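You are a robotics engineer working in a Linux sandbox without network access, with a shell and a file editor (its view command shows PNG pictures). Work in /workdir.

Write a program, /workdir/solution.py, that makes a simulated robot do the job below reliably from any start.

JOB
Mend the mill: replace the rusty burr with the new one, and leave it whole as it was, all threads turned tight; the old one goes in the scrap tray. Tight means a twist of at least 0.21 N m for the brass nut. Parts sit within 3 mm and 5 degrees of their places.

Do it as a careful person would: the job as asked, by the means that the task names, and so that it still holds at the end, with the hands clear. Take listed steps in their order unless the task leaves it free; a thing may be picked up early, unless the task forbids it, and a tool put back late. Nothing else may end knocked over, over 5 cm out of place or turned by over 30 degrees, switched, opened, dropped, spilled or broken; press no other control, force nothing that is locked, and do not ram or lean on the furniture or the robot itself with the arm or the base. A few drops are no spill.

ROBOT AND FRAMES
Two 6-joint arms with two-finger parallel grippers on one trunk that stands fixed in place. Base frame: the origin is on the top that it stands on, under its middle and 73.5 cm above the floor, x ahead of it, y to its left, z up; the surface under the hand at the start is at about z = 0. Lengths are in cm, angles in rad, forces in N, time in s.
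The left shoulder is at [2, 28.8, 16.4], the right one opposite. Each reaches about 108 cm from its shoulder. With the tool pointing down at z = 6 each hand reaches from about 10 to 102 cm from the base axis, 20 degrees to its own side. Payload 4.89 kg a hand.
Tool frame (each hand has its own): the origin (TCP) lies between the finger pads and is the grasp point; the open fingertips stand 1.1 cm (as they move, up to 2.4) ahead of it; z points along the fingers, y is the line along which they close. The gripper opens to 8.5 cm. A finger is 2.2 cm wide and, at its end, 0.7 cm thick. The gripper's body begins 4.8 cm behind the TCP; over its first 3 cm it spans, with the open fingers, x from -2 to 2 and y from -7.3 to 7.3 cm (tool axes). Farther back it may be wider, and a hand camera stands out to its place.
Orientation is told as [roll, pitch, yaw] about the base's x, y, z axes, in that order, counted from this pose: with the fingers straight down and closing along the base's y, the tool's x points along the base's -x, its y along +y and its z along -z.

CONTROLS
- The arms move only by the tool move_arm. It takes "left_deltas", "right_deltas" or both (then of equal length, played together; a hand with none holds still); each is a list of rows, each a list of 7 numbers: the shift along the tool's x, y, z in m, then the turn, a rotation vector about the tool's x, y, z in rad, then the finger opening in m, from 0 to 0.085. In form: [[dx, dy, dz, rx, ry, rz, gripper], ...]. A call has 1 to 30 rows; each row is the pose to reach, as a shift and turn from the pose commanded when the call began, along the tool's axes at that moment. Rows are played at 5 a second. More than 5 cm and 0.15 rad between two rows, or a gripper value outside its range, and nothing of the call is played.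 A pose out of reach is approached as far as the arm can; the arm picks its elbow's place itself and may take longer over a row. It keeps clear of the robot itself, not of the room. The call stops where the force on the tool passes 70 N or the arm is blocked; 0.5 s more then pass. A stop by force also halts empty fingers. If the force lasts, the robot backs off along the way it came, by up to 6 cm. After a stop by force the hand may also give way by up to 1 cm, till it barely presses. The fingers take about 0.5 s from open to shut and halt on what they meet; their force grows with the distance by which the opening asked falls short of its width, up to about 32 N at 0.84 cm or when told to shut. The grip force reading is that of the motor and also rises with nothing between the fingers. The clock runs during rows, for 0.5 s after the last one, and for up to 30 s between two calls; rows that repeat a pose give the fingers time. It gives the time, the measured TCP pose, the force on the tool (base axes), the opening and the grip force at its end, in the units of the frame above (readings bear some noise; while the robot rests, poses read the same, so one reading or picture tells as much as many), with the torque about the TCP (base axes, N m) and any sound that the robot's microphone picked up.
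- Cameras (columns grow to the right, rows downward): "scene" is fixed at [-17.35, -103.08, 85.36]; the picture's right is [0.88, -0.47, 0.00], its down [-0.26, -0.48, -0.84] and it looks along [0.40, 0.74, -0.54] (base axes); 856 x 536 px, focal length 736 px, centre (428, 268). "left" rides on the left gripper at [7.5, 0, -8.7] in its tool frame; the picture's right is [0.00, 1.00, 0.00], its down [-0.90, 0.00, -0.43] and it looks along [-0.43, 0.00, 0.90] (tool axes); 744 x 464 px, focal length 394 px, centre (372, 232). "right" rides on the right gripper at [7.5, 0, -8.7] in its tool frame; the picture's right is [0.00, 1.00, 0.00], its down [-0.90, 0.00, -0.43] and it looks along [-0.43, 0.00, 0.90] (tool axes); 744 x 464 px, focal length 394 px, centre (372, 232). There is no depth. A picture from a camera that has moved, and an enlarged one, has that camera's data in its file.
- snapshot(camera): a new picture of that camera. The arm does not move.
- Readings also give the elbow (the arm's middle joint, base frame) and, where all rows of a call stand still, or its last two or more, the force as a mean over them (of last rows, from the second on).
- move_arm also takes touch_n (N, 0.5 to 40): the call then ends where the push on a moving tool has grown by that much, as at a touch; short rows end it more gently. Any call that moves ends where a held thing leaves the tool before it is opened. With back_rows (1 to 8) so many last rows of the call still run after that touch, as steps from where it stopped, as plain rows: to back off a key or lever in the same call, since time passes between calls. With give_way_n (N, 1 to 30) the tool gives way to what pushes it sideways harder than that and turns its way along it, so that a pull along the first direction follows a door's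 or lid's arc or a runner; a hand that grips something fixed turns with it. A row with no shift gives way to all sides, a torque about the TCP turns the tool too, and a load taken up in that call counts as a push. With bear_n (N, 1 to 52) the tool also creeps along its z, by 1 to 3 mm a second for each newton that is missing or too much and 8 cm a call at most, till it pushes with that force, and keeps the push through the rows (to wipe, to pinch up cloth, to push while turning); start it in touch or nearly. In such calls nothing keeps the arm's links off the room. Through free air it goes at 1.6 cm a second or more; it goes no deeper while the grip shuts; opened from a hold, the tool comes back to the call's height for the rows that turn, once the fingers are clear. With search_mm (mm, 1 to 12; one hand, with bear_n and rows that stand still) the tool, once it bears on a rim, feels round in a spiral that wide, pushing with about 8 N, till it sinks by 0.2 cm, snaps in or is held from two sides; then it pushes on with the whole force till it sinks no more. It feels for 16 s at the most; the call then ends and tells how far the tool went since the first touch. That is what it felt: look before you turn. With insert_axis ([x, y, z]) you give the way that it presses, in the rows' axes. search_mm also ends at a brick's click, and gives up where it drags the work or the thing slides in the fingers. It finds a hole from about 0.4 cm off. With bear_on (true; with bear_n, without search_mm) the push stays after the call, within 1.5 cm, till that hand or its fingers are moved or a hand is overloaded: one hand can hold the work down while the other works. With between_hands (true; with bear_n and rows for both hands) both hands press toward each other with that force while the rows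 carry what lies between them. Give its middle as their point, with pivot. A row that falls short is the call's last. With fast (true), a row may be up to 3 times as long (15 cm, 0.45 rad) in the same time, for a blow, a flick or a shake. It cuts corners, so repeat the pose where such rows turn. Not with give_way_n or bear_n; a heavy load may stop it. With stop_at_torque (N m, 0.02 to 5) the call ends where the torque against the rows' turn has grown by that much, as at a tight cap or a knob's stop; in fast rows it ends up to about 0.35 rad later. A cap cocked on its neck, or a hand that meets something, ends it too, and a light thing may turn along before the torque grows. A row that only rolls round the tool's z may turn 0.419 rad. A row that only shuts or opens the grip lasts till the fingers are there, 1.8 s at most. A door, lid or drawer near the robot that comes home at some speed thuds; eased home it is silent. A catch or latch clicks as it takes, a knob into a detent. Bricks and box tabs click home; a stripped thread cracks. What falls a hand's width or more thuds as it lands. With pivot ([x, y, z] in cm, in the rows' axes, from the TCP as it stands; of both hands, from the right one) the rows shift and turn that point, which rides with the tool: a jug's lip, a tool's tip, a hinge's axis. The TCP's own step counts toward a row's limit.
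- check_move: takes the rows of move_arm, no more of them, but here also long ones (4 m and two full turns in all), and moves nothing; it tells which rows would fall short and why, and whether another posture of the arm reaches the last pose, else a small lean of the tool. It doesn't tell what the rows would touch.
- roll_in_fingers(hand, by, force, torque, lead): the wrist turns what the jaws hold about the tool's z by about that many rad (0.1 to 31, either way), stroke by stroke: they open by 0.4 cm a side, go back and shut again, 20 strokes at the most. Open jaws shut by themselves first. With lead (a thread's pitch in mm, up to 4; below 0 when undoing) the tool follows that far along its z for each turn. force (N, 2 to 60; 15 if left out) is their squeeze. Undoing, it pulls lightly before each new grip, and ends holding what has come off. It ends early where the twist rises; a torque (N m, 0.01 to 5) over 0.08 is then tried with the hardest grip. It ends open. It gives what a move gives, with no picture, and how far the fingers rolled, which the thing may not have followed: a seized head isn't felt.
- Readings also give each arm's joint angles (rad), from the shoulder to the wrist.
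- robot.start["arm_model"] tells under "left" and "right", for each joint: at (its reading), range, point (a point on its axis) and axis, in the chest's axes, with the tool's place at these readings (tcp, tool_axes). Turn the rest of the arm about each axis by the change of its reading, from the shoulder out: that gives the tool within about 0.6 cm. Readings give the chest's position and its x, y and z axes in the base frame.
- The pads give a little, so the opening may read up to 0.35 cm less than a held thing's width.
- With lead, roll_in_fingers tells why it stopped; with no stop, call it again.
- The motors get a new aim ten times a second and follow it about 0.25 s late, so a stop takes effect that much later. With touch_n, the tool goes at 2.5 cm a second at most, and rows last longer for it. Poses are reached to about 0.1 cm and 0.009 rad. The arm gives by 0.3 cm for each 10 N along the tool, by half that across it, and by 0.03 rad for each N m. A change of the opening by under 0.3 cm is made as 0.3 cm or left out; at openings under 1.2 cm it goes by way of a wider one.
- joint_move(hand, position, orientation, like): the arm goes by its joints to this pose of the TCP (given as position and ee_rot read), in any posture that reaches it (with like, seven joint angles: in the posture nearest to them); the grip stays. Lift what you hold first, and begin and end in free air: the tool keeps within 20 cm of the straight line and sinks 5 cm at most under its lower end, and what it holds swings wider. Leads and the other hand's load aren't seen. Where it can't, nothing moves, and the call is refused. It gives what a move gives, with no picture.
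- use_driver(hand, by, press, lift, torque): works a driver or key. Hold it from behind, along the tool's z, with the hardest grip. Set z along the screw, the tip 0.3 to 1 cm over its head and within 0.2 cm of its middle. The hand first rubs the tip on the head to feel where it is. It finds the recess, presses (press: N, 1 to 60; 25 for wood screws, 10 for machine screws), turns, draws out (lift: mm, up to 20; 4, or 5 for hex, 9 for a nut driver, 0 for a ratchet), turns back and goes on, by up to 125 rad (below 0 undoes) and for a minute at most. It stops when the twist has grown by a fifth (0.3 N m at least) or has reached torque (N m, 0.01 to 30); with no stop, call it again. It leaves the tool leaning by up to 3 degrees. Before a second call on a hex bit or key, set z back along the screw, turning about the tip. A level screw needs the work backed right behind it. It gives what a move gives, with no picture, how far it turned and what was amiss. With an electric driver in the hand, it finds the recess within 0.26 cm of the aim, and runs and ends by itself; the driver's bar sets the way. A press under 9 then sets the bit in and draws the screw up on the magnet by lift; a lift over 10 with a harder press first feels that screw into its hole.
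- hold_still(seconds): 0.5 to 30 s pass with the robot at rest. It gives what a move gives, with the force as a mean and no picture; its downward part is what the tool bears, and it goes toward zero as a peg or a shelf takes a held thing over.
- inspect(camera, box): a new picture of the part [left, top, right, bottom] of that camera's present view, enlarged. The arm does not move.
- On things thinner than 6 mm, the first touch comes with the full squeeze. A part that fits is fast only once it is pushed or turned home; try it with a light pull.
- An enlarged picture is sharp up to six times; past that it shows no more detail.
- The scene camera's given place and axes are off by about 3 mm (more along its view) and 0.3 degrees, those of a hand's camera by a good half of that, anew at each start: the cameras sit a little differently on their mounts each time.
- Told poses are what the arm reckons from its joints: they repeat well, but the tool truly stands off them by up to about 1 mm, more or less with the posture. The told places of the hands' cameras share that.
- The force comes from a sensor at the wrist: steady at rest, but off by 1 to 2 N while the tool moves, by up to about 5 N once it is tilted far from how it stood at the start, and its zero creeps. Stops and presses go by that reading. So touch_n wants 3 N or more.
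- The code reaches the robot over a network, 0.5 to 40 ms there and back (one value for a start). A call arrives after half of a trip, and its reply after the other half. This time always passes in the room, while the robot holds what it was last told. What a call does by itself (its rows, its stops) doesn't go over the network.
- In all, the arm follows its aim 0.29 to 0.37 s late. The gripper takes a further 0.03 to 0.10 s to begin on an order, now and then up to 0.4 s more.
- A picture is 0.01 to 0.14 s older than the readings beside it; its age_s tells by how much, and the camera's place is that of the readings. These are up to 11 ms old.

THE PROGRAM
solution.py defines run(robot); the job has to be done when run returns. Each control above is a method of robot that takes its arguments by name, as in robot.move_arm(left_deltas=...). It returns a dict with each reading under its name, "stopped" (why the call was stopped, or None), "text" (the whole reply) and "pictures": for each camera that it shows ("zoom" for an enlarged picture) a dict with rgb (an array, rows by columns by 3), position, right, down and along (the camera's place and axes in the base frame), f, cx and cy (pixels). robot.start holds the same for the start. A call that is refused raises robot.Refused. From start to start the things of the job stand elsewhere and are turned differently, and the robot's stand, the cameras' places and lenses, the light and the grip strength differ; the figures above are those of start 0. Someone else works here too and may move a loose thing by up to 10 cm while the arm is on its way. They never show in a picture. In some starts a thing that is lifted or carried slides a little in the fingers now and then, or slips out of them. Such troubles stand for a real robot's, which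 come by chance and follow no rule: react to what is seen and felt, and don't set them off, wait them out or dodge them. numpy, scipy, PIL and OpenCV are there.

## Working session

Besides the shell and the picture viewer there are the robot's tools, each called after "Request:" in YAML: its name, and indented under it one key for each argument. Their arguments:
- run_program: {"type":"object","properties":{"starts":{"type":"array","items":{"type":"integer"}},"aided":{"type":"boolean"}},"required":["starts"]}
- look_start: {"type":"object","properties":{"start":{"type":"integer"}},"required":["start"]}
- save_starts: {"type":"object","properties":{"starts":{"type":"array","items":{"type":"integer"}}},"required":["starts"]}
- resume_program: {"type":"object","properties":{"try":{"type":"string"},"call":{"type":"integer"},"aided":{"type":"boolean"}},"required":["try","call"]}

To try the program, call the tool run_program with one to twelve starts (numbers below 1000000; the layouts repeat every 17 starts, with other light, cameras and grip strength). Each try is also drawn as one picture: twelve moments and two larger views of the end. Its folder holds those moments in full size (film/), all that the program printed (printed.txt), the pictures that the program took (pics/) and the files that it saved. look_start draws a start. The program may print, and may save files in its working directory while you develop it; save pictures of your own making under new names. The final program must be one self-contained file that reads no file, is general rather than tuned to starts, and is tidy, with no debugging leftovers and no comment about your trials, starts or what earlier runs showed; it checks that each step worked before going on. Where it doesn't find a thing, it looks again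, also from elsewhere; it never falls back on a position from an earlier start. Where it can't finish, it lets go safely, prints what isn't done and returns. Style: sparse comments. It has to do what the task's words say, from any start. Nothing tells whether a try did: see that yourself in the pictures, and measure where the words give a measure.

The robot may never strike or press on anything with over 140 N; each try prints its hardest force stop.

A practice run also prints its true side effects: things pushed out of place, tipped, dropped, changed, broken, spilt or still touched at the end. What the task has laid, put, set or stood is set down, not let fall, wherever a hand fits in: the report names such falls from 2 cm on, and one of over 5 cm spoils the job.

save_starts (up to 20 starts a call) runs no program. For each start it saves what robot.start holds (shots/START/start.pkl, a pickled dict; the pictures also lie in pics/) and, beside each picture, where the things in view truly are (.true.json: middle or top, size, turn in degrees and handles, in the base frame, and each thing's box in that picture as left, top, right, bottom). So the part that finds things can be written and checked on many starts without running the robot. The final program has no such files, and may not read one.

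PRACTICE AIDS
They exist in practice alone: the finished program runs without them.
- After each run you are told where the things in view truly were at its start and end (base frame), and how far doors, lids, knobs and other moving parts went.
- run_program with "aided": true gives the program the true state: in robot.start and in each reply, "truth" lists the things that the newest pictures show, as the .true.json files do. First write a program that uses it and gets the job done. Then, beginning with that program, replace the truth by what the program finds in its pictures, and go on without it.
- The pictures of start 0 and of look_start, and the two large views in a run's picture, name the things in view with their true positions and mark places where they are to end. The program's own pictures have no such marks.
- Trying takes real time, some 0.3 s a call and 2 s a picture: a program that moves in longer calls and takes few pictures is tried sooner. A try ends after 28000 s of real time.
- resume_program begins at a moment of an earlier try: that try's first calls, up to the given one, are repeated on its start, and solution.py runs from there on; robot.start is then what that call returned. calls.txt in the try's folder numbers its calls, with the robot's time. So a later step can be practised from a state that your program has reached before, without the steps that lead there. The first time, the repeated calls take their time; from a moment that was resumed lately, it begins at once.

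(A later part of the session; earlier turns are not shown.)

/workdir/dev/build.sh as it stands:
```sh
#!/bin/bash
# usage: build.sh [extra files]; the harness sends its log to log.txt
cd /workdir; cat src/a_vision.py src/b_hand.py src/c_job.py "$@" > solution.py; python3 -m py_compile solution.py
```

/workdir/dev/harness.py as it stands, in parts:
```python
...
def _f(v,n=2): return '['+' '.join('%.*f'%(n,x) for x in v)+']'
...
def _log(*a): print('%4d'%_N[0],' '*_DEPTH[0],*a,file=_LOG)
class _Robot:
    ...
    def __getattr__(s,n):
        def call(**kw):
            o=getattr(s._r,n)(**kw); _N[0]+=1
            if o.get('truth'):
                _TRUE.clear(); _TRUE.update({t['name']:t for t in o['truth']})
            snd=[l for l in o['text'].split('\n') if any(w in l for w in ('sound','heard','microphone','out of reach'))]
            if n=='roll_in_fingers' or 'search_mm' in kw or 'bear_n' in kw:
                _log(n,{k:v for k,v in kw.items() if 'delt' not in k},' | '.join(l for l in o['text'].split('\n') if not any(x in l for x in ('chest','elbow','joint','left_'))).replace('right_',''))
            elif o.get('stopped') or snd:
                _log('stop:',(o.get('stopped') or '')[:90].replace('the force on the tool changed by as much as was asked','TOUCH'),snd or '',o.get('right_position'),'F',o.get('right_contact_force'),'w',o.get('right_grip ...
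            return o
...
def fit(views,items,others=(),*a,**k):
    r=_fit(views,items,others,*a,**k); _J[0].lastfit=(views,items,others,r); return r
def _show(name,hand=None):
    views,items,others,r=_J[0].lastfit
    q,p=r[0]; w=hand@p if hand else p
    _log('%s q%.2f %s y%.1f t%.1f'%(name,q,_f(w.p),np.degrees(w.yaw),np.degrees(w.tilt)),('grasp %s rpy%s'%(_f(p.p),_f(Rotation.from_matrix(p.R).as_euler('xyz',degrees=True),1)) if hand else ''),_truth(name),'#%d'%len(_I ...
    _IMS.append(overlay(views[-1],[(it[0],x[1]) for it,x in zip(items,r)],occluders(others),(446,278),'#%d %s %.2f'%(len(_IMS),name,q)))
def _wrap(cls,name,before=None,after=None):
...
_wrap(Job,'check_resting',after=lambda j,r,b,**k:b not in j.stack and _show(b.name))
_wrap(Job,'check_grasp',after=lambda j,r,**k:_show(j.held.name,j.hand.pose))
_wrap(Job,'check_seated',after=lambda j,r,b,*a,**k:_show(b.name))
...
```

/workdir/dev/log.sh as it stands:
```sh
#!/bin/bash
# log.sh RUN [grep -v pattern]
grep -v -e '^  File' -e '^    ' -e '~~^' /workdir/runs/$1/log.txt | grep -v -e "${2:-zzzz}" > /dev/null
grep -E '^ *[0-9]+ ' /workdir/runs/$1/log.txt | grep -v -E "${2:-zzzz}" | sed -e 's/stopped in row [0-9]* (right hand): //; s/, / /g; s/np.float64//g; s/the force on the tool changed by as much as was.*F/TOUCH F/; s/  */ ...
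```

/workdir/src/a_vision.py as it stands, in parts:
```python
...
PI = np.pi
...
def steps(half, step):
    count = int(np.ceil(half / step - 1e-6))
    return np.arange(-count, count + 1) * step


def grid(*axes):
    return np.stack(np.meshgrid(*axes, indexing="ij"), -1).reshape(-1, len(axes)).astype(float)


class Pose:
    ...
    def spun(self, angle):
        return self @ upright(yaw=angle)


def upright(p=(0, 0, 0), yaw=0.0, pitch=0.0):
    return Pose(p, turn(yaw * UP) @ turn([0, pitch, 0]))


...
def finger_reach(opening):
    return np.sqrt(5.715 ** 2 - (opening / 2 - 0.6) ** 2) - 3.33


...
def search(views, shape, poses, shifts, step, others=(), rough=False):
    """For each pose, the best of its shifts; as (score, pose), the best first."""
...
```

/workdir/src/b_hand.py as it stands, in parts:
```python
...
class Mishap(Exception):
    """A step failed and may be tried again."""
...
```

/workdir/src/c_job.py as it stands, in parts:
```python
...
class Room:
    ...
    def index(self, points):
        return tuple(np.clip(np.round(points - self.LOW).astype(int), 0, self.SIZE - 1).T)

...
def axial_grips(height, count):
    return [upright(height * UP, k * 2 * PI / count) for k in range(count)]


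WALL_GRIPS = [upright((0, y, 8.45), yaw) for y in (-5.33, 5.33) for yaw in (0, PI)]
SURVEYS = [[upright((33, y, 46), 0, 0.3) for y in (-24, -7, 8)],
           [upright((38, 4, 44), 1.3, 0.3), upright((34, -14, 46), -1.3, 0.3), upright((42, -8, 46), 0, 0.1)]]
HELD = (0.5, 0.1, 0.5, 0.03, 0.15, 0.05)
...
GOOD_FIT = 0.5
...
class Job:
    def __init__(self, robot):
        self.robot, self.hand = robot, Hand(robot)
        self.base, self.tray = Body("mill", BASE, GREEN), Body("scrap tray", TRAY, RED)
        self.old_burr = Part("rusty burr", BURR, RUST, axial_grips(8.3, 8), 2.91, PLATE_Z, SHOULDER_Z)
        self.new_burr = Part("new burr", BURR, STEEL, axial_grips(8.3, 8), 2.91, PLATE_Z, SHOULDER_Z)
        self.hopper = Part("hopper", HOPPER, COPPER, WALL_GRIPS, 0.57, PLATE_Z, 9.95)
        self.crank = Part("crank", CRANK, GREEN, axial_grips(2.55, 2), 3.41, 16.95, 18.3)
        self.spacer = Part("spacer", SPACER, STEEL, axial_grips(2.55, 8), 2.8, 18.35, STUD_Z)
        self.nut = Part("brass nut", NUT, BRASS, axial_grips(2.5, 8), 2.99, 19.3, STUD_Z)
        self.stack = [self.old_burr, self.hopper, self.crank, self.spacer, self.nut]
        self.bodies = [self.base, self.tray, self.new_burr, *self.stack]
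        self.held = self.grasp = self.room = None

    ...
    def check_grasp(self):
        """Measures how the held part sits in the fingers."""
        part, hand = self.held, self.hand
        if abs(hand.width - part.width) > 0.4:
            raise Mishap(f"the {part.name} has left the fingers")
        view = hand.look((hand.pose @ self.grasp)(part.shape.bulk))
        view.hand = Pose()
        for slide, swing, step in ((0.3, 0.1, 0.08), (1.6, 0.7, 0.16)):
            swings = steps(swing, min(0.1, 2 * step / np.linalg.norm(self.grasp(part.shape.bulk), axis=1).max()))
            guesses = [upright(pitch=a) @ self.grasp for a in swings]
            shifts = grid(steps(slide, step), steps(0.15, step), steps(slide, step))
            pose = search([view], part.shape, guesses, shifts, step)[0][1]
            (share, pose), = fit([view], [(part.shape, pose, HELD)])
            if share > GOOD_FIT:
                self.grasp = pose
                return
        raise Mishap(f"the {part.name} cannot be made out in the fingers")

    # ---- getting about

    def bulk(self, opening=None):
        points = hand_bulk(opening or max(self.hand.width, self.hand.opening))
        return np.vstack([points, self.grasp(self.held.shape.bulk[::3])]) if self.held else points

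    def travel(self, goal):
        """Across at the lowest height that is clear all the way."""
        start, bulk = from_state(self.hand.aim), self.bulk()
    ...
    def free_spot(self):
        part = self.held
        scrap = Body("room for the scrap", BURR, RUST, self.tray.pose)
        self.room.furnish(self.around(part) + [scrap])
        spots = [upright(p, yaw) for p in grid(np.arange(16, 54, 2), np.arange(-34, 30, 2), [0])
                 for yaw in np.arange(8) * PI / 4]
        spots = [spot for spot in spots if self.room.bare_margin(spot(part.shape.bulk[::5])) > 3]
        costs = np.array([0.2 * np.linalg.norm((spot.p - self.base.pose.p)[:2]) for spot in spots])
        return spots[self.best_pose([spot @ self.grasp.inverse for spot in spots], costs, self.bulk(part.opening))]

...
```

View /workdir/pics/a.png

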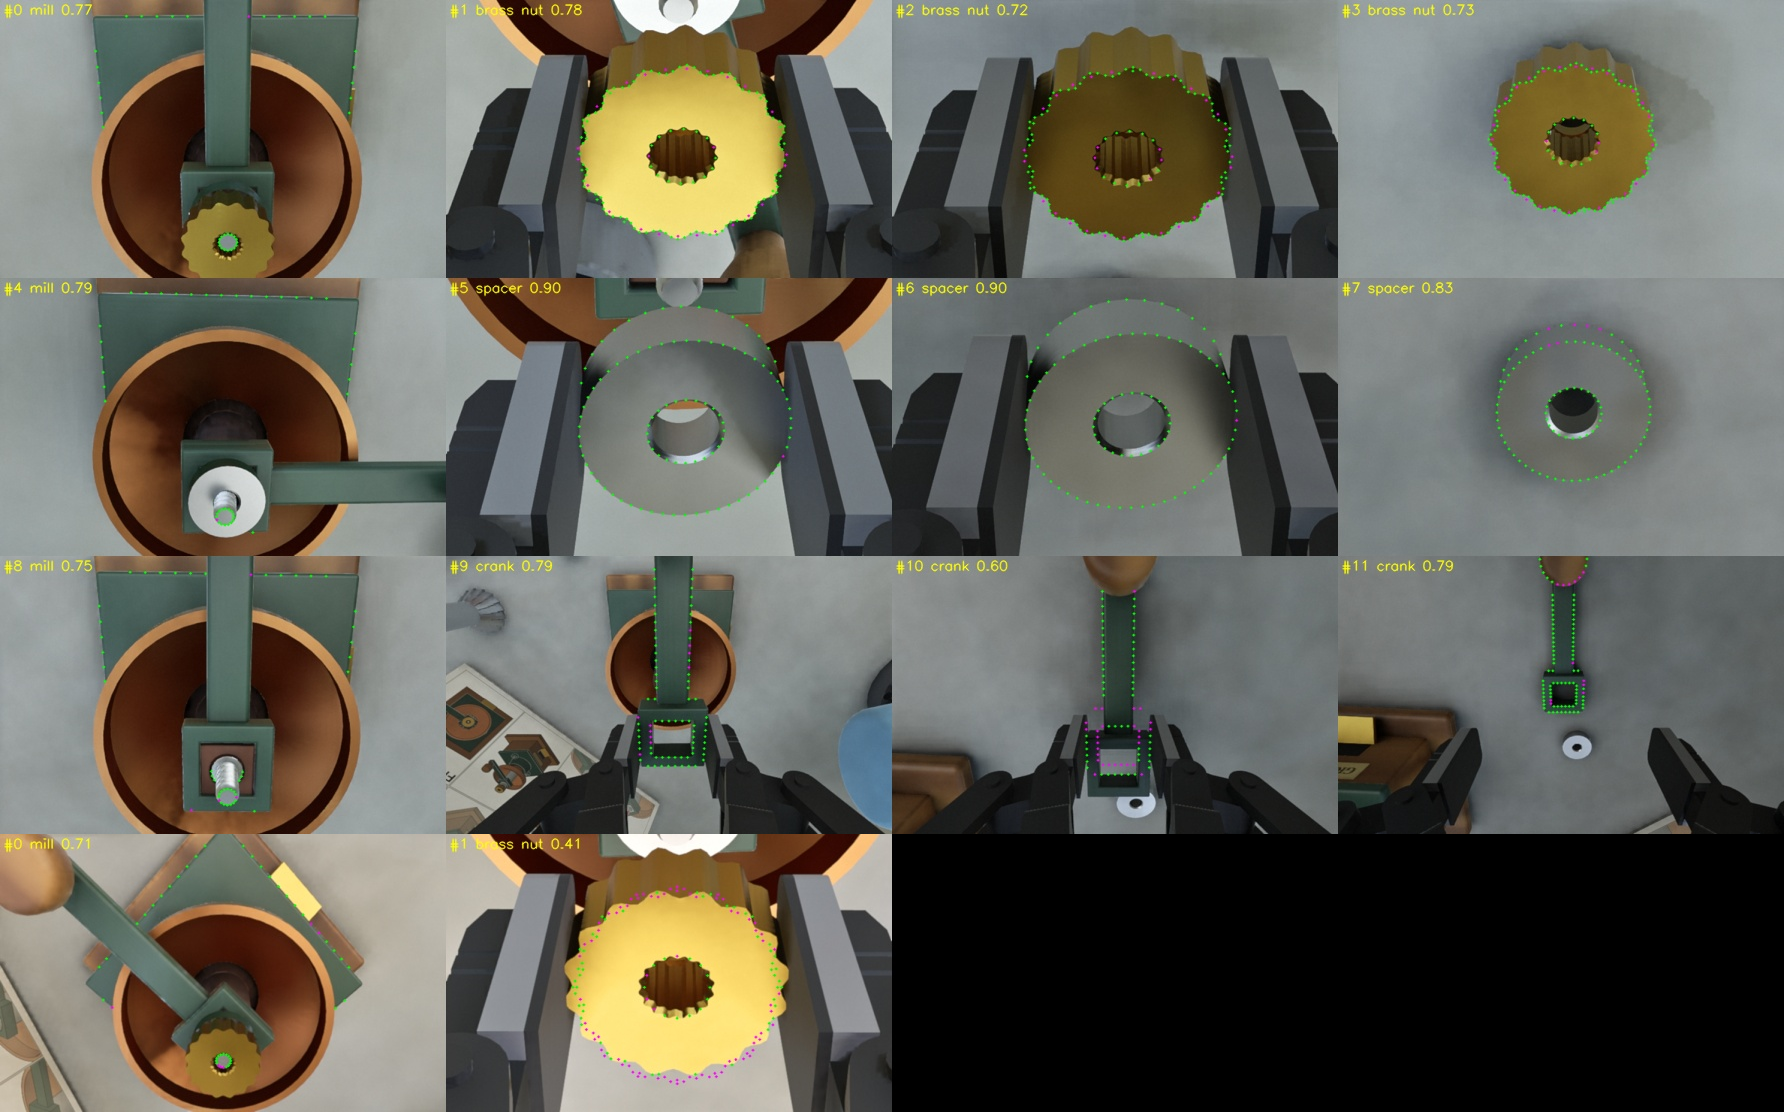

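```bash
cd /workdir; python3 - <<'E'
s=open('src/c_job.py').read()
s=s.replace('axial_grips(2.55, 2), 3.41,','ARM_GRIPS, 1.56,')
s=s.replace('SURVEYS =','ARM_GRIPS = [upright((4.2, 0, 2.5), yaw) for yaw in (0, PI)]\nSURVEYS =')
a=s.index('        for slide, swing, step in'); b=s.index('    # ---- getting about')
s=s[:a]+'''        found, pads = [], Pose((0, 0, 0.5 - finger_reach(hand.width)))
        for slide, swing, step in ((0.25, 0.05, 0.08), (1.6, 0.6, 0.16)):
            lever = np.linalg.norm((pads.inverse @ self.grasp)(part.shape.bulk), axis=1).max()
            guesses = [pads @ upright(pitch=a) @ pads.inverse @ self.grasp for a in steps(swing, min(0.1, 2 * step / lever))]
            shifts = grid(steps(slide, step), steps(0.15, step), steps(slide, step))
            pose = search([view], part.shape, guesses, shifts, step, rough=part is self.nut)[0][1]
            guesses = [pose.spun(a) for a in steps(0.2, 0.05)] if part is self.nut else [pose]
            pose = search([view], part.shape, guesses, grid(*[steps(0.15, 0.05)] * 3), 0.05)[0][1]
            found += fit([view], [(part.shape, pose, HELD)])
            if found[0][0] > 0.72:
                break
        share, pose = max(found, key=lambda item: item[0])
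        if share < GOOD_FIT:
            raise Mishap(f"the {part.name} cannot be made out in the fingers")
        self.grasp = pose

'''+s[b:]
s=s.replace('''                 for yaw in np.arange(8) * PI / 4]
''','''                 for yaw in np.arange(8) * PI / 4 if p[1] < 0.6 * p[0]]
''')
open('src/c_job.py','w').write(s)
s=open('dev/harness.py').read()
s=s.replace("""            elif o.get('stopped') or snd:""","""            elif n=='check_move':
                if 'fall short' in o['text']: _log('check',len(kw['right_deltas']),o['text'][27:200])
            elif o.get('stopped') or snd:""")
s=s.replace("_wrap(Job,'check_grasp',after=lambda j,r,**k:_show(j.held.name,j.hand.pose))","""def _cg(j,r,**k):
    j.lastfit=j.lastfit[:3]+([max(j.fits[-2:] if j.fits[-2:][0][2] is j.fits[-1][2] else j.fits[-1:],key=lambda x:x[0])[:2]],)
    _show(j.held.name,j.hand.pose); h=j.hand
    if j.held is j.crank: _log('F',h.force,'T hand',_f(h.pose.R.T@h.reading['right_torque']))
_wrap(Job,'check_grasp',after=_cg)""")
s=s.replace("_J[0].lastfit=(views,items,others,r);","_J[0].lastfit=(views,items,others,r); _J[0].fits=getattr(_J[0],'fits',[])[-2:]+[(*r[0],views[0])];")
s=s.replace("            elif o.get('stopped') or snd:","            elif 'torque grew' in (o.get('stopped') or ''): _log('torque stop',o['right_torque'])\n            elif o.get('stopped') or snd:")
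open('dev/harness.py','w').write(s)
E
dev/build.sh dev/harness.py
```

```text
(no output)
```

Request:
run_program:
  starts: [0,3,5,12]
  aided: true

```text
start 0: the program ran to its end; ended at 368 s after 246 calls; force stops 0; side effects: mill hopper is still touched; picture: runs/020_start0/film.png
truly, at the start (base frame, cm): mill base middle [26.7, 7.1, 10.3], turned -138.0 degrees; new burr middle [41.5, -14.7, 4.9], turned 68.0 degrees; mill hopper middle [26.7, 7.1, 12.2], turned -138.0 degrees; mill crank middle [23.1, 3.9, 18.9], turned -138.0 degrees; spacer middle [26.7, 7.1, 18.8], turned -138.0 degrees; brass nut middle [26.7, 7.1, 20.1], turned -138.0 degrees; rusty burr middle [26.7, 7.1, 13.4], turned -138.0 degrees; mill scrap top [35.6, -28.1, 0.4], turned -105.0 degrees; leaflet middle [61.5, 6.7, 13.3], turned -94.0 degrees
truly, at the end (base frame, cm): mill base middle [26.7, 7.1, 10.3], turned -138.0 degrees; new burr middle [26.7, 7.0, 13.4], turned 133.0 degrees; mill hopper middle [27.6, 6.0, 24.9], turned -140.0 degrees; mill crank middle [53.5, -25.4, 2.1], turned -45.0 degrees; spacer middle [38.2, 21.9, 0.5], turned -136.0 degrees; brass nut middle [26.1, -10.0, 0.9], turned 56.0 degrees; rusty burr middle [35.6, -28.1, 5.3], turned 165.0 degrees; mill scrap top [35.6, -28.1, 0.4], turned -105.0 degrees; leaflet middle [61.5, 6.7, 13.3], turned -94.0 degrees; scrap tray middle [35.6, -28.1, 1.4], turned -105.0 degrees

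start 3: the program ran to its end; ended at 342 s after 220 calls; force stops 0; side effects: mill burr is still touched; picture: runs/020_start3/film.png
truly, at the start (base frame, cm): mill base middle [38.5, 16.4, 10.3], turned -66.0 degrees; new burr middle [23.2, -0.8, 4.9], turned -173.0 degrees; mill hopper middle [38.5, 16.4, 12.2], turned -66.0 degrees; mill crank middle [40.5, 12.0, 18.9], turned -66.0 degrees; spacer middle [38.5, 16.4, 18.8], turned -66.0 degrees; brass nut middle [38.5, 16.4, 20.1], turned -66.0 degrees; rusty burr middle [38.5, 16.4, 13.4], turned -66.0 degrees; mill scrap top [42.6, -13.2, 0.4], turned -89.0 degrees; scrap tray middle [42.6, -13.2, 1.4], turned -89.0 degrees
truly, at the end (base frame, cm): mill base middle [38.5, 16.4, 10.3], turned -66.0 degrees; new burr middle [23.2, -0.8, 4.9], turned -171.0 degrees; mill hopper middle [52.0, -27.9, 3.7], turned 135.0 degrees; mill crank middle [41.9, -30.7, 2.1], turned -90.0 degrees; spacer middle [26.0, -9.9, 0.5], turned 46.0 degrees; brass nut middle [19.9, 10.0, 0.9], turned 101.0 degrees; rusty burr middle [42.6, -13.2, 5.3], turned -134.0 degrees; mill scrap top [42.6, -13.2, 0.4], turned -89.0 degrees; scrap tray middle [42.6, -13.2, 1.4], turned -89.0 degrees; leaflet middle [65.8, 8.1, 13.3], turned -92.0 degrees

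start 5: the program ran to its end; ended at 359 s after 242 calls; force stops 0; side effects: mill burr is still touched; picture: runs/020_start5/film.png
truly, at the start (base frame, cm): mill base middle [24.8, 7.6, 10.3], turned -143.0 degrees; new burr middle [46.9, 7.2, 4.9], turned 46.0 degrees; mill hopper middle [24.8, 7.6, 12.2], turned -143.0 degrees; mill crank middle [21.0, 4.7, 18.9], turned -143.0 degrees; spacer middle [24.8, 7.6, 18.8], turned -143.0 degrees; brass nut middle [24.8, 7.6, 20.1], turned -143.0 degrees; rusty burr middle [24.8, 7.6, 13.4], turned -143.0 degrees; mill scrap top [36.1, -24.2, 0.4], turned -77.0 degrees; leaflet middle [64.1, 4.8, 13.3], turned -94.0 degrees; scrap tray middle [36.1, -24.2, 1.4], turned -77.0 degrees
truly, at the end (base frame, cm): mill base middle [24.7, 7.6, 10.3], turned -143.0 degrees; new burr middle [24.7, 7.5, 17.2], turned 126.0 degrees; mill hopper middle [20.1, -14.0, 3.7], turned -45.0 degrees; mill crank middle [40.7, -7.3, 2.1], turned -135.0 degrees; spacer middle [38.0, 22.0, 0.5], turned -179.0 degrees; brass nut middle [32.1, -6.0, 0.9], turned 102.0 degrees; rusty burr middle [36.2, -24.1, 5.3], turned -167.0 degrees; mill scrap top [36.1, -24.2, 0.4], turned -77.0 degrees; scrap tray middle [36.1, -24.2, 1.4], turned -77.0 degrees; leaflet middle [64.1, 4.8, 13.3], turned -94.0 degrees

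start 12: the program ran to its end; ended at 1468 s after 1235 calls; force stops 0; side effects: none; picture: runs/020_start12/film.png
truly, at the start (base frame, cm): mill base middle [38.3, -1.7, 10.3], turned -85.0 degrees; new burr middle [39.0, 21.0, 4.9], turned -50.0 degrees; mill hopper middle [38.4, -1.7, 12.2], turned -85.0 degrees; mill crank middle [38.8, -6.4, 18.9], turned -85.0 degrees; spacer middle [38.4, -1.7, 18.8], turned -85.0 degrees; brass nut middle [38.4, -1.7, 20.1], turned -85.0 degrees; rusty burr middle [38.4, -1.7, 13.4], turned -85.0 degrees; mill scrap top [49.8, -23.3, 0.4], turned -52.0 degrees; scrap tray middle [49.8, -23.3, 1.4], turned -52.0 degrees; leaflet middle [63.8, 12.7, 13.3], turned -94.0 degrees
truly, at the end (base frame, cm): mill base middle [38.3, -1.7, 10.3], turned -85.0 degrees; new burr middle [38.4, -1.7, 13.4], turned -85.0 degrees; mill hopper middle [38.4, -1.7, 12.2], turned -85.0 degrees; mill crank middle [38.8, -6.4, 18.9], turned -85.0 degrees; spacer middle [38.4, -1.6, 18.8], turned -40.0 degrees; brass nut middle [38.4, -1.7, 20.1], turned -177.0 degrees; rusty burr middle [49.8, -23.3, 5.3], turned -142.0 degrees; mill scrap top [49.8, -23.3, 0.4], turned -52.0 degrees; leaflet middle [63.8, 12.7, 13.3], turned -94.0 degrees; scrap tray middle [49.8, -23.3, 1.4], turned -52.0 degrees
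```

```bash
cd /workdir; dev/log.sh 020_start12 | awk '$1>130' | grep -v 'twist' | head -120; dev/log.sh 020_start12 | grep twist | head -20;  dev/log.sh 020_start12 | tail -4
```

```text
 131 grip w 1.61 F [-0.9 -0.3 0.8]
 133 crank q0.86 [38.22 -1.74 23.73] y-83.4 t4.6 grasp [4.23 0.04 -2.50] rpy[0.6 4.5 -179.8] TRUE [38.9 -6.5] y-84.0 t5 z22.8 #9
 133 F [-0.1 0. -1.2] T hand [-0.03 -0.02 -0.02]
 134 check 5 : row 4 5 (row 4: the arm would meet the other arm; short by 0.9 cm and 0.0 rad; no clear posture reaches the last pose from here; it does with the tool turn
 139 crank q0.85 [20.00 -8.00 2.05] y-44.8 t0.4 grasp [4.24 0.04 -2.51] rpy[1.0 4.8 -179.6] TRUE [23.4 -11.3] y-45.0 t0 z2.0 #10
 139 F [ 0. -0.5 -1.3] T hand [-0.07 -0.07 0.02]
 141 stop: TOUCH; the [22.95 -10.68 2.86] F [0.2 -0.7 -0.6] w 1.61
 145 crank q0.91 [20.02 -7.93 -0.00] y-45.1 t0.0 TRUE [23.5 -11.2] y-45.0 t0 z0.0 #11
 145 == lay_aside hopper t=217
 150 mill q0.77 [38.26 -1.73 -0.00] y94.9 t0.0 TRUE [38.3 -1.7] y-85.0 t0 z0.0 #12
 151 align miss mm [0.1 -0.5 0.5] mrad [3 -4 -4]
 154 grip w 0.56 F [-0.8 -1.1 0.4]
 156 hopper q0.90 [38.09 -1.79 23.56] y95.3 t1.0 grasp [-0.01 -5.27 -8.55] rpy[0.8 0.3 0.6] TRUE [38.2 -1.7] y-85.0 t1 z23.5 #13
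 160 hopper q0.92 [29.98 -23.92 1.96] y-45.1 t0.4 grasp [-0.02 -5.22 -8.58] rpy[1.2 0.3 0.7] TRUE [30.0 -23.9] y135.0 t0 z1.9 #14
 162 stop: TOUCH; the [33.89 -20.07 8.45] F [0.1 -0.3 -3.1] w 0.56
 166 hopper q0.92 [29.94 -23.88 -0.00] y-45.1 t0.0 TRUE [30.0 -23.8] y135.0 t0 z0.0 #15
 166 == scrap rusty burr t=251
 171 mill q0.89 [38.25 -1.73 -0.00] y95.0 t0.0 TRUE [38.3 -1.7] y-85.0 t0 z0.0 #16
 172 align miss mm [0.1 -0.5 0.5] mrad [1 -1 1]
 175 grip w 3.04 F [-0.6 -0.9 1.5]
 177 rusty burr q0.73 [38.30 -1.75 23.63] y-83.5 t0.5 grasp [0.06 -0.01 -8.31] rpy[0.5 0.3 -135.4] TRUE [38.4 -1.7] y-84.0 t0 z23.6 #17
 182 scrap tray q0.55 [49.62 -23.37 -0.00] y38.0 t0.0 TRUE [49.8 -23.3] y-52.0 t0 z0.0 #18
 186 rusty burr q0.68 [49.53 -23.38 2.47] y-142.4 t0.6 grasp [0.01 -0.01 -8.29] rpy[0.3 0.1 -135.7] TRUE [49.7 -23.4] y-143.0 t1 z2.4 #19
 188 stop: TOUCH; the [49.76 -23.32 8.73] F [-0.6 0.5 -3.4] w 3.04
 192 rusty burr q0.80 [49.65 -23.37 0.40] y-142.6 t0.0 TRUE [49.8 -23.3] y-142.0 t0 z0.4 #20
 192 == mount new burr t=289
 197 new burr q0.81 [38.89 20.86 -0.00] y40.0 t0.0 TRUE [39.0 21.0] y-50.0 t0 z0.0 #21
 198 align miss mm [0.2 -0.4 -0.9] mrad [3 2 -5]
 200 grip w 3.04 F [ 0.5 -0.2 -0.4]
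 202 new burr q0.78 [38.95 20.94 3.00] y39.7 t0.3 grasp [0.07 -0.02 -8.28] rpy[0.1 -0.4 -45.4] TRUE [39.0 20.9] y-50.0 t0 z3.0 #22
 207 mill q0.83 [38.25 -1.74 -0.00] y95.0 t0.0 TRUE [38.3 -1.7] y-85.0 t0 z0.0 #23
 208 new burr q0.73 [38.26 -1.67 23.70] y7.1 t0.6 grasp [0.09 -0.00 -8.25] rpy[0.4 -0.6 -45.0] TRUE [38.3 -1.7] y-84.0 t0 z23.7 #24
 209 align miss mm [0.0 0.1 -0.1] mrad [5 -1 3]
 213 align miss mm [-0.1 0.4 -0.2] mrad [5 -1 3]
 215 stop: TOUCH; the [38.4 -1.67 16.8] F [-0.9 -0.4 -3.4] w 3.04
 219 mill q0.90 [38.26 -1.72 -0.00] y95.0 t0.0 TRUE [38.3 -1.7] y-85.0 t0 z0.0 #25
 219 == mount hopper t=329
 224 hopper q0.93 [29.95 -23.86 -0.00] y-45.1 t0.0 TRUE [30.0 -23.8] y135.0 t0 z0.0 #26
 226 align miss mm [-0.3 -0.1 -0.1] mrad [-1 -0 -1]
 228 grip w 0.56 F [ 0. -0.2 1.3]
 230 hopper q0.90 [29.93 -23.76 2.92] y-45.4 t0.8 grasp [0.01 -5.28 -8.51] rpy[0.7 0.1 -0.2] TRUE [30.0 -23.8] y135.0 t1 z2.8 #27
 235 mill q0.80 [38.25 -1.72 -0.00] y95.0 t0.0 TRUE [38.3 -1.7] y-85.0 t0 z0.0 #28
 236 hopper q0.88 [38.27 -1.78 23.65] y95.0 t0.5 grasp [0.01 -5.23 -8.55] rpy[1.1 0.1 -0.1] TRUE [38.4 -1.7] y-85.0 t0 z23.6 #29
 238 align miss mm [-0.0 0.4 0.2] mrad [4 -3 -0]
 241 align miss mm [0.4 0.1 0.2] mrad [2 -3 -0]
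 242 stop: TOUCH; the [32.94 -2.21 16.93] F [-0.1 0.9 -2.6] w 0.56
 246 mill q0.76 [38.23 -1.74 -0.00] y94.9 t0.0 TRUE [38.3 -1.7] y-85.0 t0 z0.0 #30
 246 == mount crank t=371
 251 crank q0.90 [20.04 -7.94 -0.00] y-45.1 t0.0 TRUE [23.5 -11.2] y-45.0 t0 z0.0 #31
 253 align miss mm [0.4 0.1 0.1] mrad [-2 1 1]
 255 grip w 1.61 F [ 0. -0.4 0.8]
 257 crank q0.85 [20.00 -7.99 2.96] y-44.9 t0.5 grasp [4.19 0.03 -2.52] rpy[0.3 0.1 -179.8] TRUE [23.5 -11.3] y-45.0 t0 z3.0 #32
 257 F [-0.3 -0.4 -2.2] T hand [-0.10 -0.04 -0.01]
 262 mill q0.59 [38.25 -1.64 -0.00] y94.9 t0.0 TRUE [38.3 -1.7] y-85.0 t0 z0.0 #33
 263 crank q0.83 [38.24 -1.75 23.75] y-83.3 t0.6 grasp [4.17 0.01 -2.52] rpy[0.7 -0.1 -179.7] TRUE [38.9 -6.4] y-84.0 t0 z23.8 #34
 263 F [ 0.3 0.1 -0.9] T hand [0.04 -0.00 0.02]
 264 align miss mm [-0.4 0.0 0.6] mrad [-3 -3 -0]
 266 align miss mm [0.3 0.3 -0.3] mrad [5 0 -1]
 267 stop: TOUCH; the [38.87 -5.77 19.41] F [-0.5 -0.7 0.1] w 1.61
 271 mill q0.68 [38.29 -1.73 -0.00] y94.8 t0.0 TRUE [38.3 -1.7] y-85.0 t0 z0.0 #35
 271 == mount spacer t=402
 276 spacer q0.91 [24.08 10.04 -0.00] y-87.4 t0.0 TRUE [24.2 10.1] y-92.0 t0 z0.0 #36
 282 align miss mm [0.4 -0.2 0.8] mrad [-2 -1 -3]
 284 grip w 2.85 F [ 0.1 -0.2 -0.3]
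 286 spacer q0.88 [24.10 9.98 2.96] y-87.5 t0.1 grasp [0.01 0.01 -2.61] rpy[-0.1 0.0 -90.0] TRUE [24.2 10.0] y-92.0 t0 z3.0 #37
 291 mill q0.66 [38.27 -1.73 -0.00] y94.9 t0.0 TRUE [38.3 -1.7] y-85.0 t0 z0.0 #38
 292 spacer q0.86 [38.32 -1.74 23.66] y-38.4 t0.0 grasp [0.00 0.01 -2.60] rpy[-0.2 0.0 -90.0] TRUE [38.4 -1.7] y-43.0 t0 z23.7 #39
 293 align miss mm [0.1 -0.5 0.3] mrad [-2 -2 6]
 294 stop: TOUCH; the [38.41 -1.64 20.93] F [-0.4 -0.6 1.2] w 2.85
 298 mill q0.74 [38.26 -1.72 -0.00] y95.0 t0.0 TRUE [38.3 -1.7] y-85.0 t0 z0.0 #40
 298 == mount brass nut t=435
 303 brass nut q0.74 [21.86 -2.04 -0.00] y89.8 t0.0 TRUE [22.0 -2.0] y124.0 t0 z0.0 #41
 304 align miss mm [-0.0 -0.3 0.5] mrad [0 2 3]
 306 grip w 3.13 F [ 0.5 -0.6 -0.3]
 308 brass nut q0.73 [21.94 -1.97 2.84] y89.3 t0.1 grasp [0.10 0.00 -2.62] rpy[-0.1 0.1 44.4] TRUE [22.0 -2.0] y123.0 t0 z3.0 #42
 313 mill q0.70 [38.29 -1.72 -0.00] y95.0 t0.0 TRUE [38.3 -1.7] y-85.0 t0 z0.0 #43
 314 brass nut q0.72 [38.28 -1.69 23.73] y-175.2 t0.3 grasp [0.11 0.00 -2.63] rpy[-0.1 -0.0 44.4] TRUE [38.4 -1.7] y-141.0 t0 z23.8 #44
 315 align miss mm [-0.5 0.0 0.3] mrad [4 -5 -6]
 316 stop: TOUCH; the [38.39 -1.71 22.5] F [-0.3 -0.9 0.0] w 3.07
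 316 == tighten t=457
 323 align miss mm [-0.1 0.5 -0.0] mrad [-5 -3 0]
 324 grip w 3.16 F [ 0.1 -1. 0.2]
 335 align miss mm [1.1 0.4 0.6] mrad [5 10 -2]
 336 grip w 3.04 F [-0.6 -0.7 2.5]
 347 align miss mm [-0.8 0.3 -0.7] mrad [3 3 -2]
 348 grip w 3.16 F [-0.2 -0.1 0.1]
 353 align miss mm [-0.3 -0.1 -0.3] mrad [0 -2 4]
 354 grip w 3.13 F [ 0.2 -0.1 0.6]
 359 align miss mm [-0.1 0.3 0.4] mrad [0 -1 4]
 360 grip w 3.13 F [ 0.3 -1.9 0.6]
 365 align miss mm [-0.2 0.1 -0.5] mrad [-4 -1 2]
 366 grip w 3.16 F [ 0.3 0.5 -0.2]
 371 align miss mm [0.0 -0.2 -0.2] mrad [0 -3 -3]
 372 grip w 3.01 F [ 0.1 -0.5 -0.2]
 373 torque stop [0.15 0.02 -0.1]
 378 torque stop [-0.03 -0.12 -0.09]
 383 torque stop [-0.02 -0.09 -0.14]
 388 torque stop [0.13 0.0 -0.14]
 393 torque stop [0.05 -0.04 -0.15]
 398 torque stop [-0.08 -0.16 -0.19]
 403 torque stop [-0.08 -0.12 -0.19]
 408 torque stop [0.0 -0.14 -0.17]
 413 torque stop [0.2 0.05 -0.2]
 418 torque stop [0.03 -0.16 -0.21]
 423 torque stop [0.16 0.06 -0.2]
 428 torque stop [0.17 0.06 -0.22]
 433 torque stop [0.24 -0.01 -0.23]
 438 torque stop [0.21 0.09 -0.22]
 443 torque stop [0.02 -0.04 -0.2]
 448 torque stop [0.05 -0.04 -0.24]
 453 torque stop [0.06 -0.06 -0.25]
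 458 torque stop [0.14 0.04 -0.26]
 463 torque stop [0.02 -0.08 -0.26]
 468 torque stop [0.01 -0.08 -0.25]
 473 torque stop [0.17 0.08 -0.26]
 478 torque stop [0.02 -0.12 -0.25]
 483 torque stop [0.0 -0.12 -0.25]
 488 torque stop [0.01 -0.08 -0.28]
 493 torque stop [-0.11 -0.24 -0.19]
 498 torque stop [0.04 -0.12 -0.27]
 377 twist 0.005 yaw 2.431 [38.35 -1.68 21.74]
 382 twist -0.015 yaw 2.422 [38.35 -1.69 21.74]
 387 twist -0.012 yaw 2.402 [38.35 -1.69 21.74]
 392 twist -0.062 yaw 2.393 [38.35 -1.68 21.74]
 397 twist -0.010 yaw 2.383 [38.35 -1.69 21.74]
 402 twist -0.050 yaw 2.363 [38.35 -1.68 21.73]
 407 twist -0.015 yaw 2.358 [38.35 -1.68 21.73]
 412 twist -0.025 yaw 2.353 [38.35 -1.68 21.73]
 417 twist -0.052 yaw 2.347 [38.35 -1.68 21.73]
 422 twist -0.020 yaw 2.346 [38.35 -1.68 21.73]
 427 twist -0.037 yaw 2.340 [38.35 -1.68 21.73]
 432 twist -0.040 yaw 2.335 [38.35 -1.68 21.73]
 437 twist -0.037 yaw 2.333 [38.35 -1.68 21.73]
 442 twist -0.033 yaw 2.328 [38.35 -1.68 21.73]
 447 twist -0.040 yaw 2.323 [38.35 -1.68 21.73]
 452 twist -0.043 yaw 2.320 [38.34 -1.68 21.72]
 457 twist -0.052 yaw 2.314 [38.34 -1.68 21.72]
 462 twist -0.043 yaw 2.311 [38.34 -1.68 21.72]
 467 twist -0.070 yaw 2.309 [38.34 -1.67 21.72]
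 472 twist -0.058 yaw 2.304 [38.34 -1.68 21.72]
1222 twist 0.120 yaw 0.241 [38.13 -1.72 20.69]
1227 twist 0.090 yaw 0.122 [38.07 -1.72 20.68]
1232 twist 0.363 yaw 0.007 [38.14 -1.68 20.67]
1235 end; real 2206 s cpu 25 s
```

```bash
cd /workdir; dev/log.sh 020_start0 | tail -18; echo; dev/log.sh 020_start3 | tail -9; echo; dev/log.sh 020_start5 | tail -14;  grep -h ' check ' runs/020*/log.txt | cut -c1-170 | head -20
```

```text
 211 grip w 3.04 F [-1.2 -0.5 0.4]
 213 new burr q0.73 [41.25 -14.68 3.07] y68.2 t0.2 grasp [0.02 0.01 -8.28] rpy[-0.1 -0.3 45.6] TRUE [41.4 -14.7] y67.0 t0 z3.0 #22
 218 mill q0.81 [26.54 7.01 0.00] y42.0 t0.0 TRUE [26.7 7.1] y-138.0 t0 z0.0 #23
 219 new burr q0.73 [26.68 7.19 23.66] y132.8 t0.9 grasp [0.12 -0.02 -8.29] rpy[-0.9 -0.8 44.9] TRUE [26.7 7.1] y132.0 t1 z23.6 #24
 220 align miss mm [0.3 -0.1 0.0] mrad [-5 -6 -4]
 222 align miss mm [0.4 -0.2 -0.1] mrad [-1 3 5]
 224 stop: TOUCH; the [26.7 7.06 16.81] F [-0.1 0.0 -2.5] w 3.04
 228 mill q0.80 [26.55 7.04 0.00] y41.9 t0.0 TRUE [26.7 7.1] y-138.0 t0 z0.0 #25
 228 == mount hopper t=348
 233 hopper q0.93 [15.94 -7.99 0.01] y93.1 t0.0 TRUE [16.1 -8.0] y-87.0 t0 z0.0 #26
 236 align miss mm [0.1 -0.4 0.1] mrad [1 -2 -4]
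 238 grip w 0.57 F [0.1 0. 0.1]
 240 hopper q0.88 [16.05 -8.08 2.95] y93.3 t1.1 grasp [-0.04 5.27 -8.48] rpy[-0.8 0.3 -0.1] TRUE [16.1 -8.1] y-87.0 t1 z2.7 #27
 245 mill q0.63 [26.52 6.98 0.00] y41.6 t0.0 TRUE [26.7 7.1] y-138.0 t0 z0.0 #28
 246 !! check_grasp Mishap the hopper cannot be made out in the fingers
 246 hopper q0.30 [27.14 7.36 23.39] y41.6 t3.1 grasp [0.64 5.09 -8.73] rpy[-0.8 -2.9 -0.3] TRUE [27.6 6.0] y-140.0 t19 z19.4 #29
 246 CRASH Traceback (most recent call last):
 246 end; real 321 s cpu 20 s

 206 rusty burr q0.75 [42.67 -13.15 0.40] y-133.9 t0.0 TRUE [42.6 -13.2] y-134.0 t0 z0.4 #20
 206 == mount new burr t=324
 211 new burr q0.81 [23.19 -0.86 -0.00] y7.5 t0.0 TRUE [23.2 -0.8] y-173.0 t0 z0.0 #21
 216 align miss mm [-0.1 0.4 0.5] mrad [1 -0 -0]
 218 grip w 3.04 F [ 0. 0.3 -0.1]
 220 !! check_grasp Mishap the new burr cannot be made out in the fingers
 220 new burr q0.41 [22.45 -1.80 2.74] y7.7 t18.9 grasp [-1.24 0.01 -8.74] rpy[-13.5 13.3 -46.3] TRUE [23.2 -0.8] y-171.0 t0 z0.0 #22
 220 CRASH File "solution.py" line 1104 in run
 220 end; real 297 s cpu 19 s

 209 rusty burr q0.78 [36.18 -24.14 0.40] y-167.2 t0.0 TRUE [36.2 -24.1] y-167.0 t0 z0.4 #20
 209 == mount new burr t=315
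 214 new burr q0.80 [46.88 7.13 0.00] y45.6 t0.0 TRUE [46.9 7.2] y46.0 t0 z0.0 #21
 215 align miss mm [0.1 -0.1 0.6] mrad [3 3 3]
 217 grip w 3.04 F [-0.4 -1.2 0.6]
 219 new burr q0.73 [46.83 7.13 2.97] y46.3 t0.2 grasp [-0.04 0.02 -8.33] rpy[-0.0 -0.0 45.6] TRUE [46.8 7.1] y46.0 t0 z3.0 #22
 224 mill q0.78 [24.76 7.44 0.00] y36.5 t0.0 TRUE [24.7 7.6] y-143.0 t0 z0.0 #23
 225 new burr q0.73 [24.75 7.49 23.66] y126.9 t0.2 grasp [0.00 0.01 -8.32] rpy[-0.4 -0.3 45.6] TRUE [24.7 7.5] y127.0 t0 z23.6 #24
 232 align miss mm [-0.0 -0.5 -0.3] mrad [1 7 -7]
 240 align miss mm [-0.4 -0.0 -0.3] mrad [2 7 2]
 242 stop: TOUCH; the [24.73 7.55 20.68] F [0.4 1.6 -5.5] w 3.04
 242 !! mount Mishap the new burr stands 3.9 cm over its seat
 242 CRASH Traceback (most recent call last):
 242 end; real 309 s cpu 19 s
  87   check 6 : row 4, 5, 6 (row 4: joint 6 at its end (1 is at the shoulder); short by 1.4 cm and 2.217 rad; another posture of the arm reaches the last pose)
 134   check 5 : row 4, 5 (row 4: the arm would meet the other arm; short by 0.9 cm and 0.0 rad; no clear posture reaches the last pose from here; it does with the tool t
 101   check 7 : row 4, 5, 6, 7 (row 4: joint 6 at its end (1 is at the shoulder); short by 1.3 cm and 1.833 rad; another posture of the arm reaches the last pose)
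 102   check 6 : row 4, 5, 6 (row 4: joint 6 at its end (1 is at the shoulder); short by 1.5 cm and 2.409 rad; another posture of the arm reaches the last pose)
 103   check 7 : row 4, 5, 6, 7 (row 4: joint 6 at its end (1 is at the shoulder); short by 1.6 cm and 2.496 rad; another posture of the arm reaches the last pose)
 104   check 6 : row 4, 5, 6 (row 4: joint 6 at its end (1 is at the shoulder); short by 1.6 cm and 2.426 rad; another posture of the arm reaches the last pose)
```

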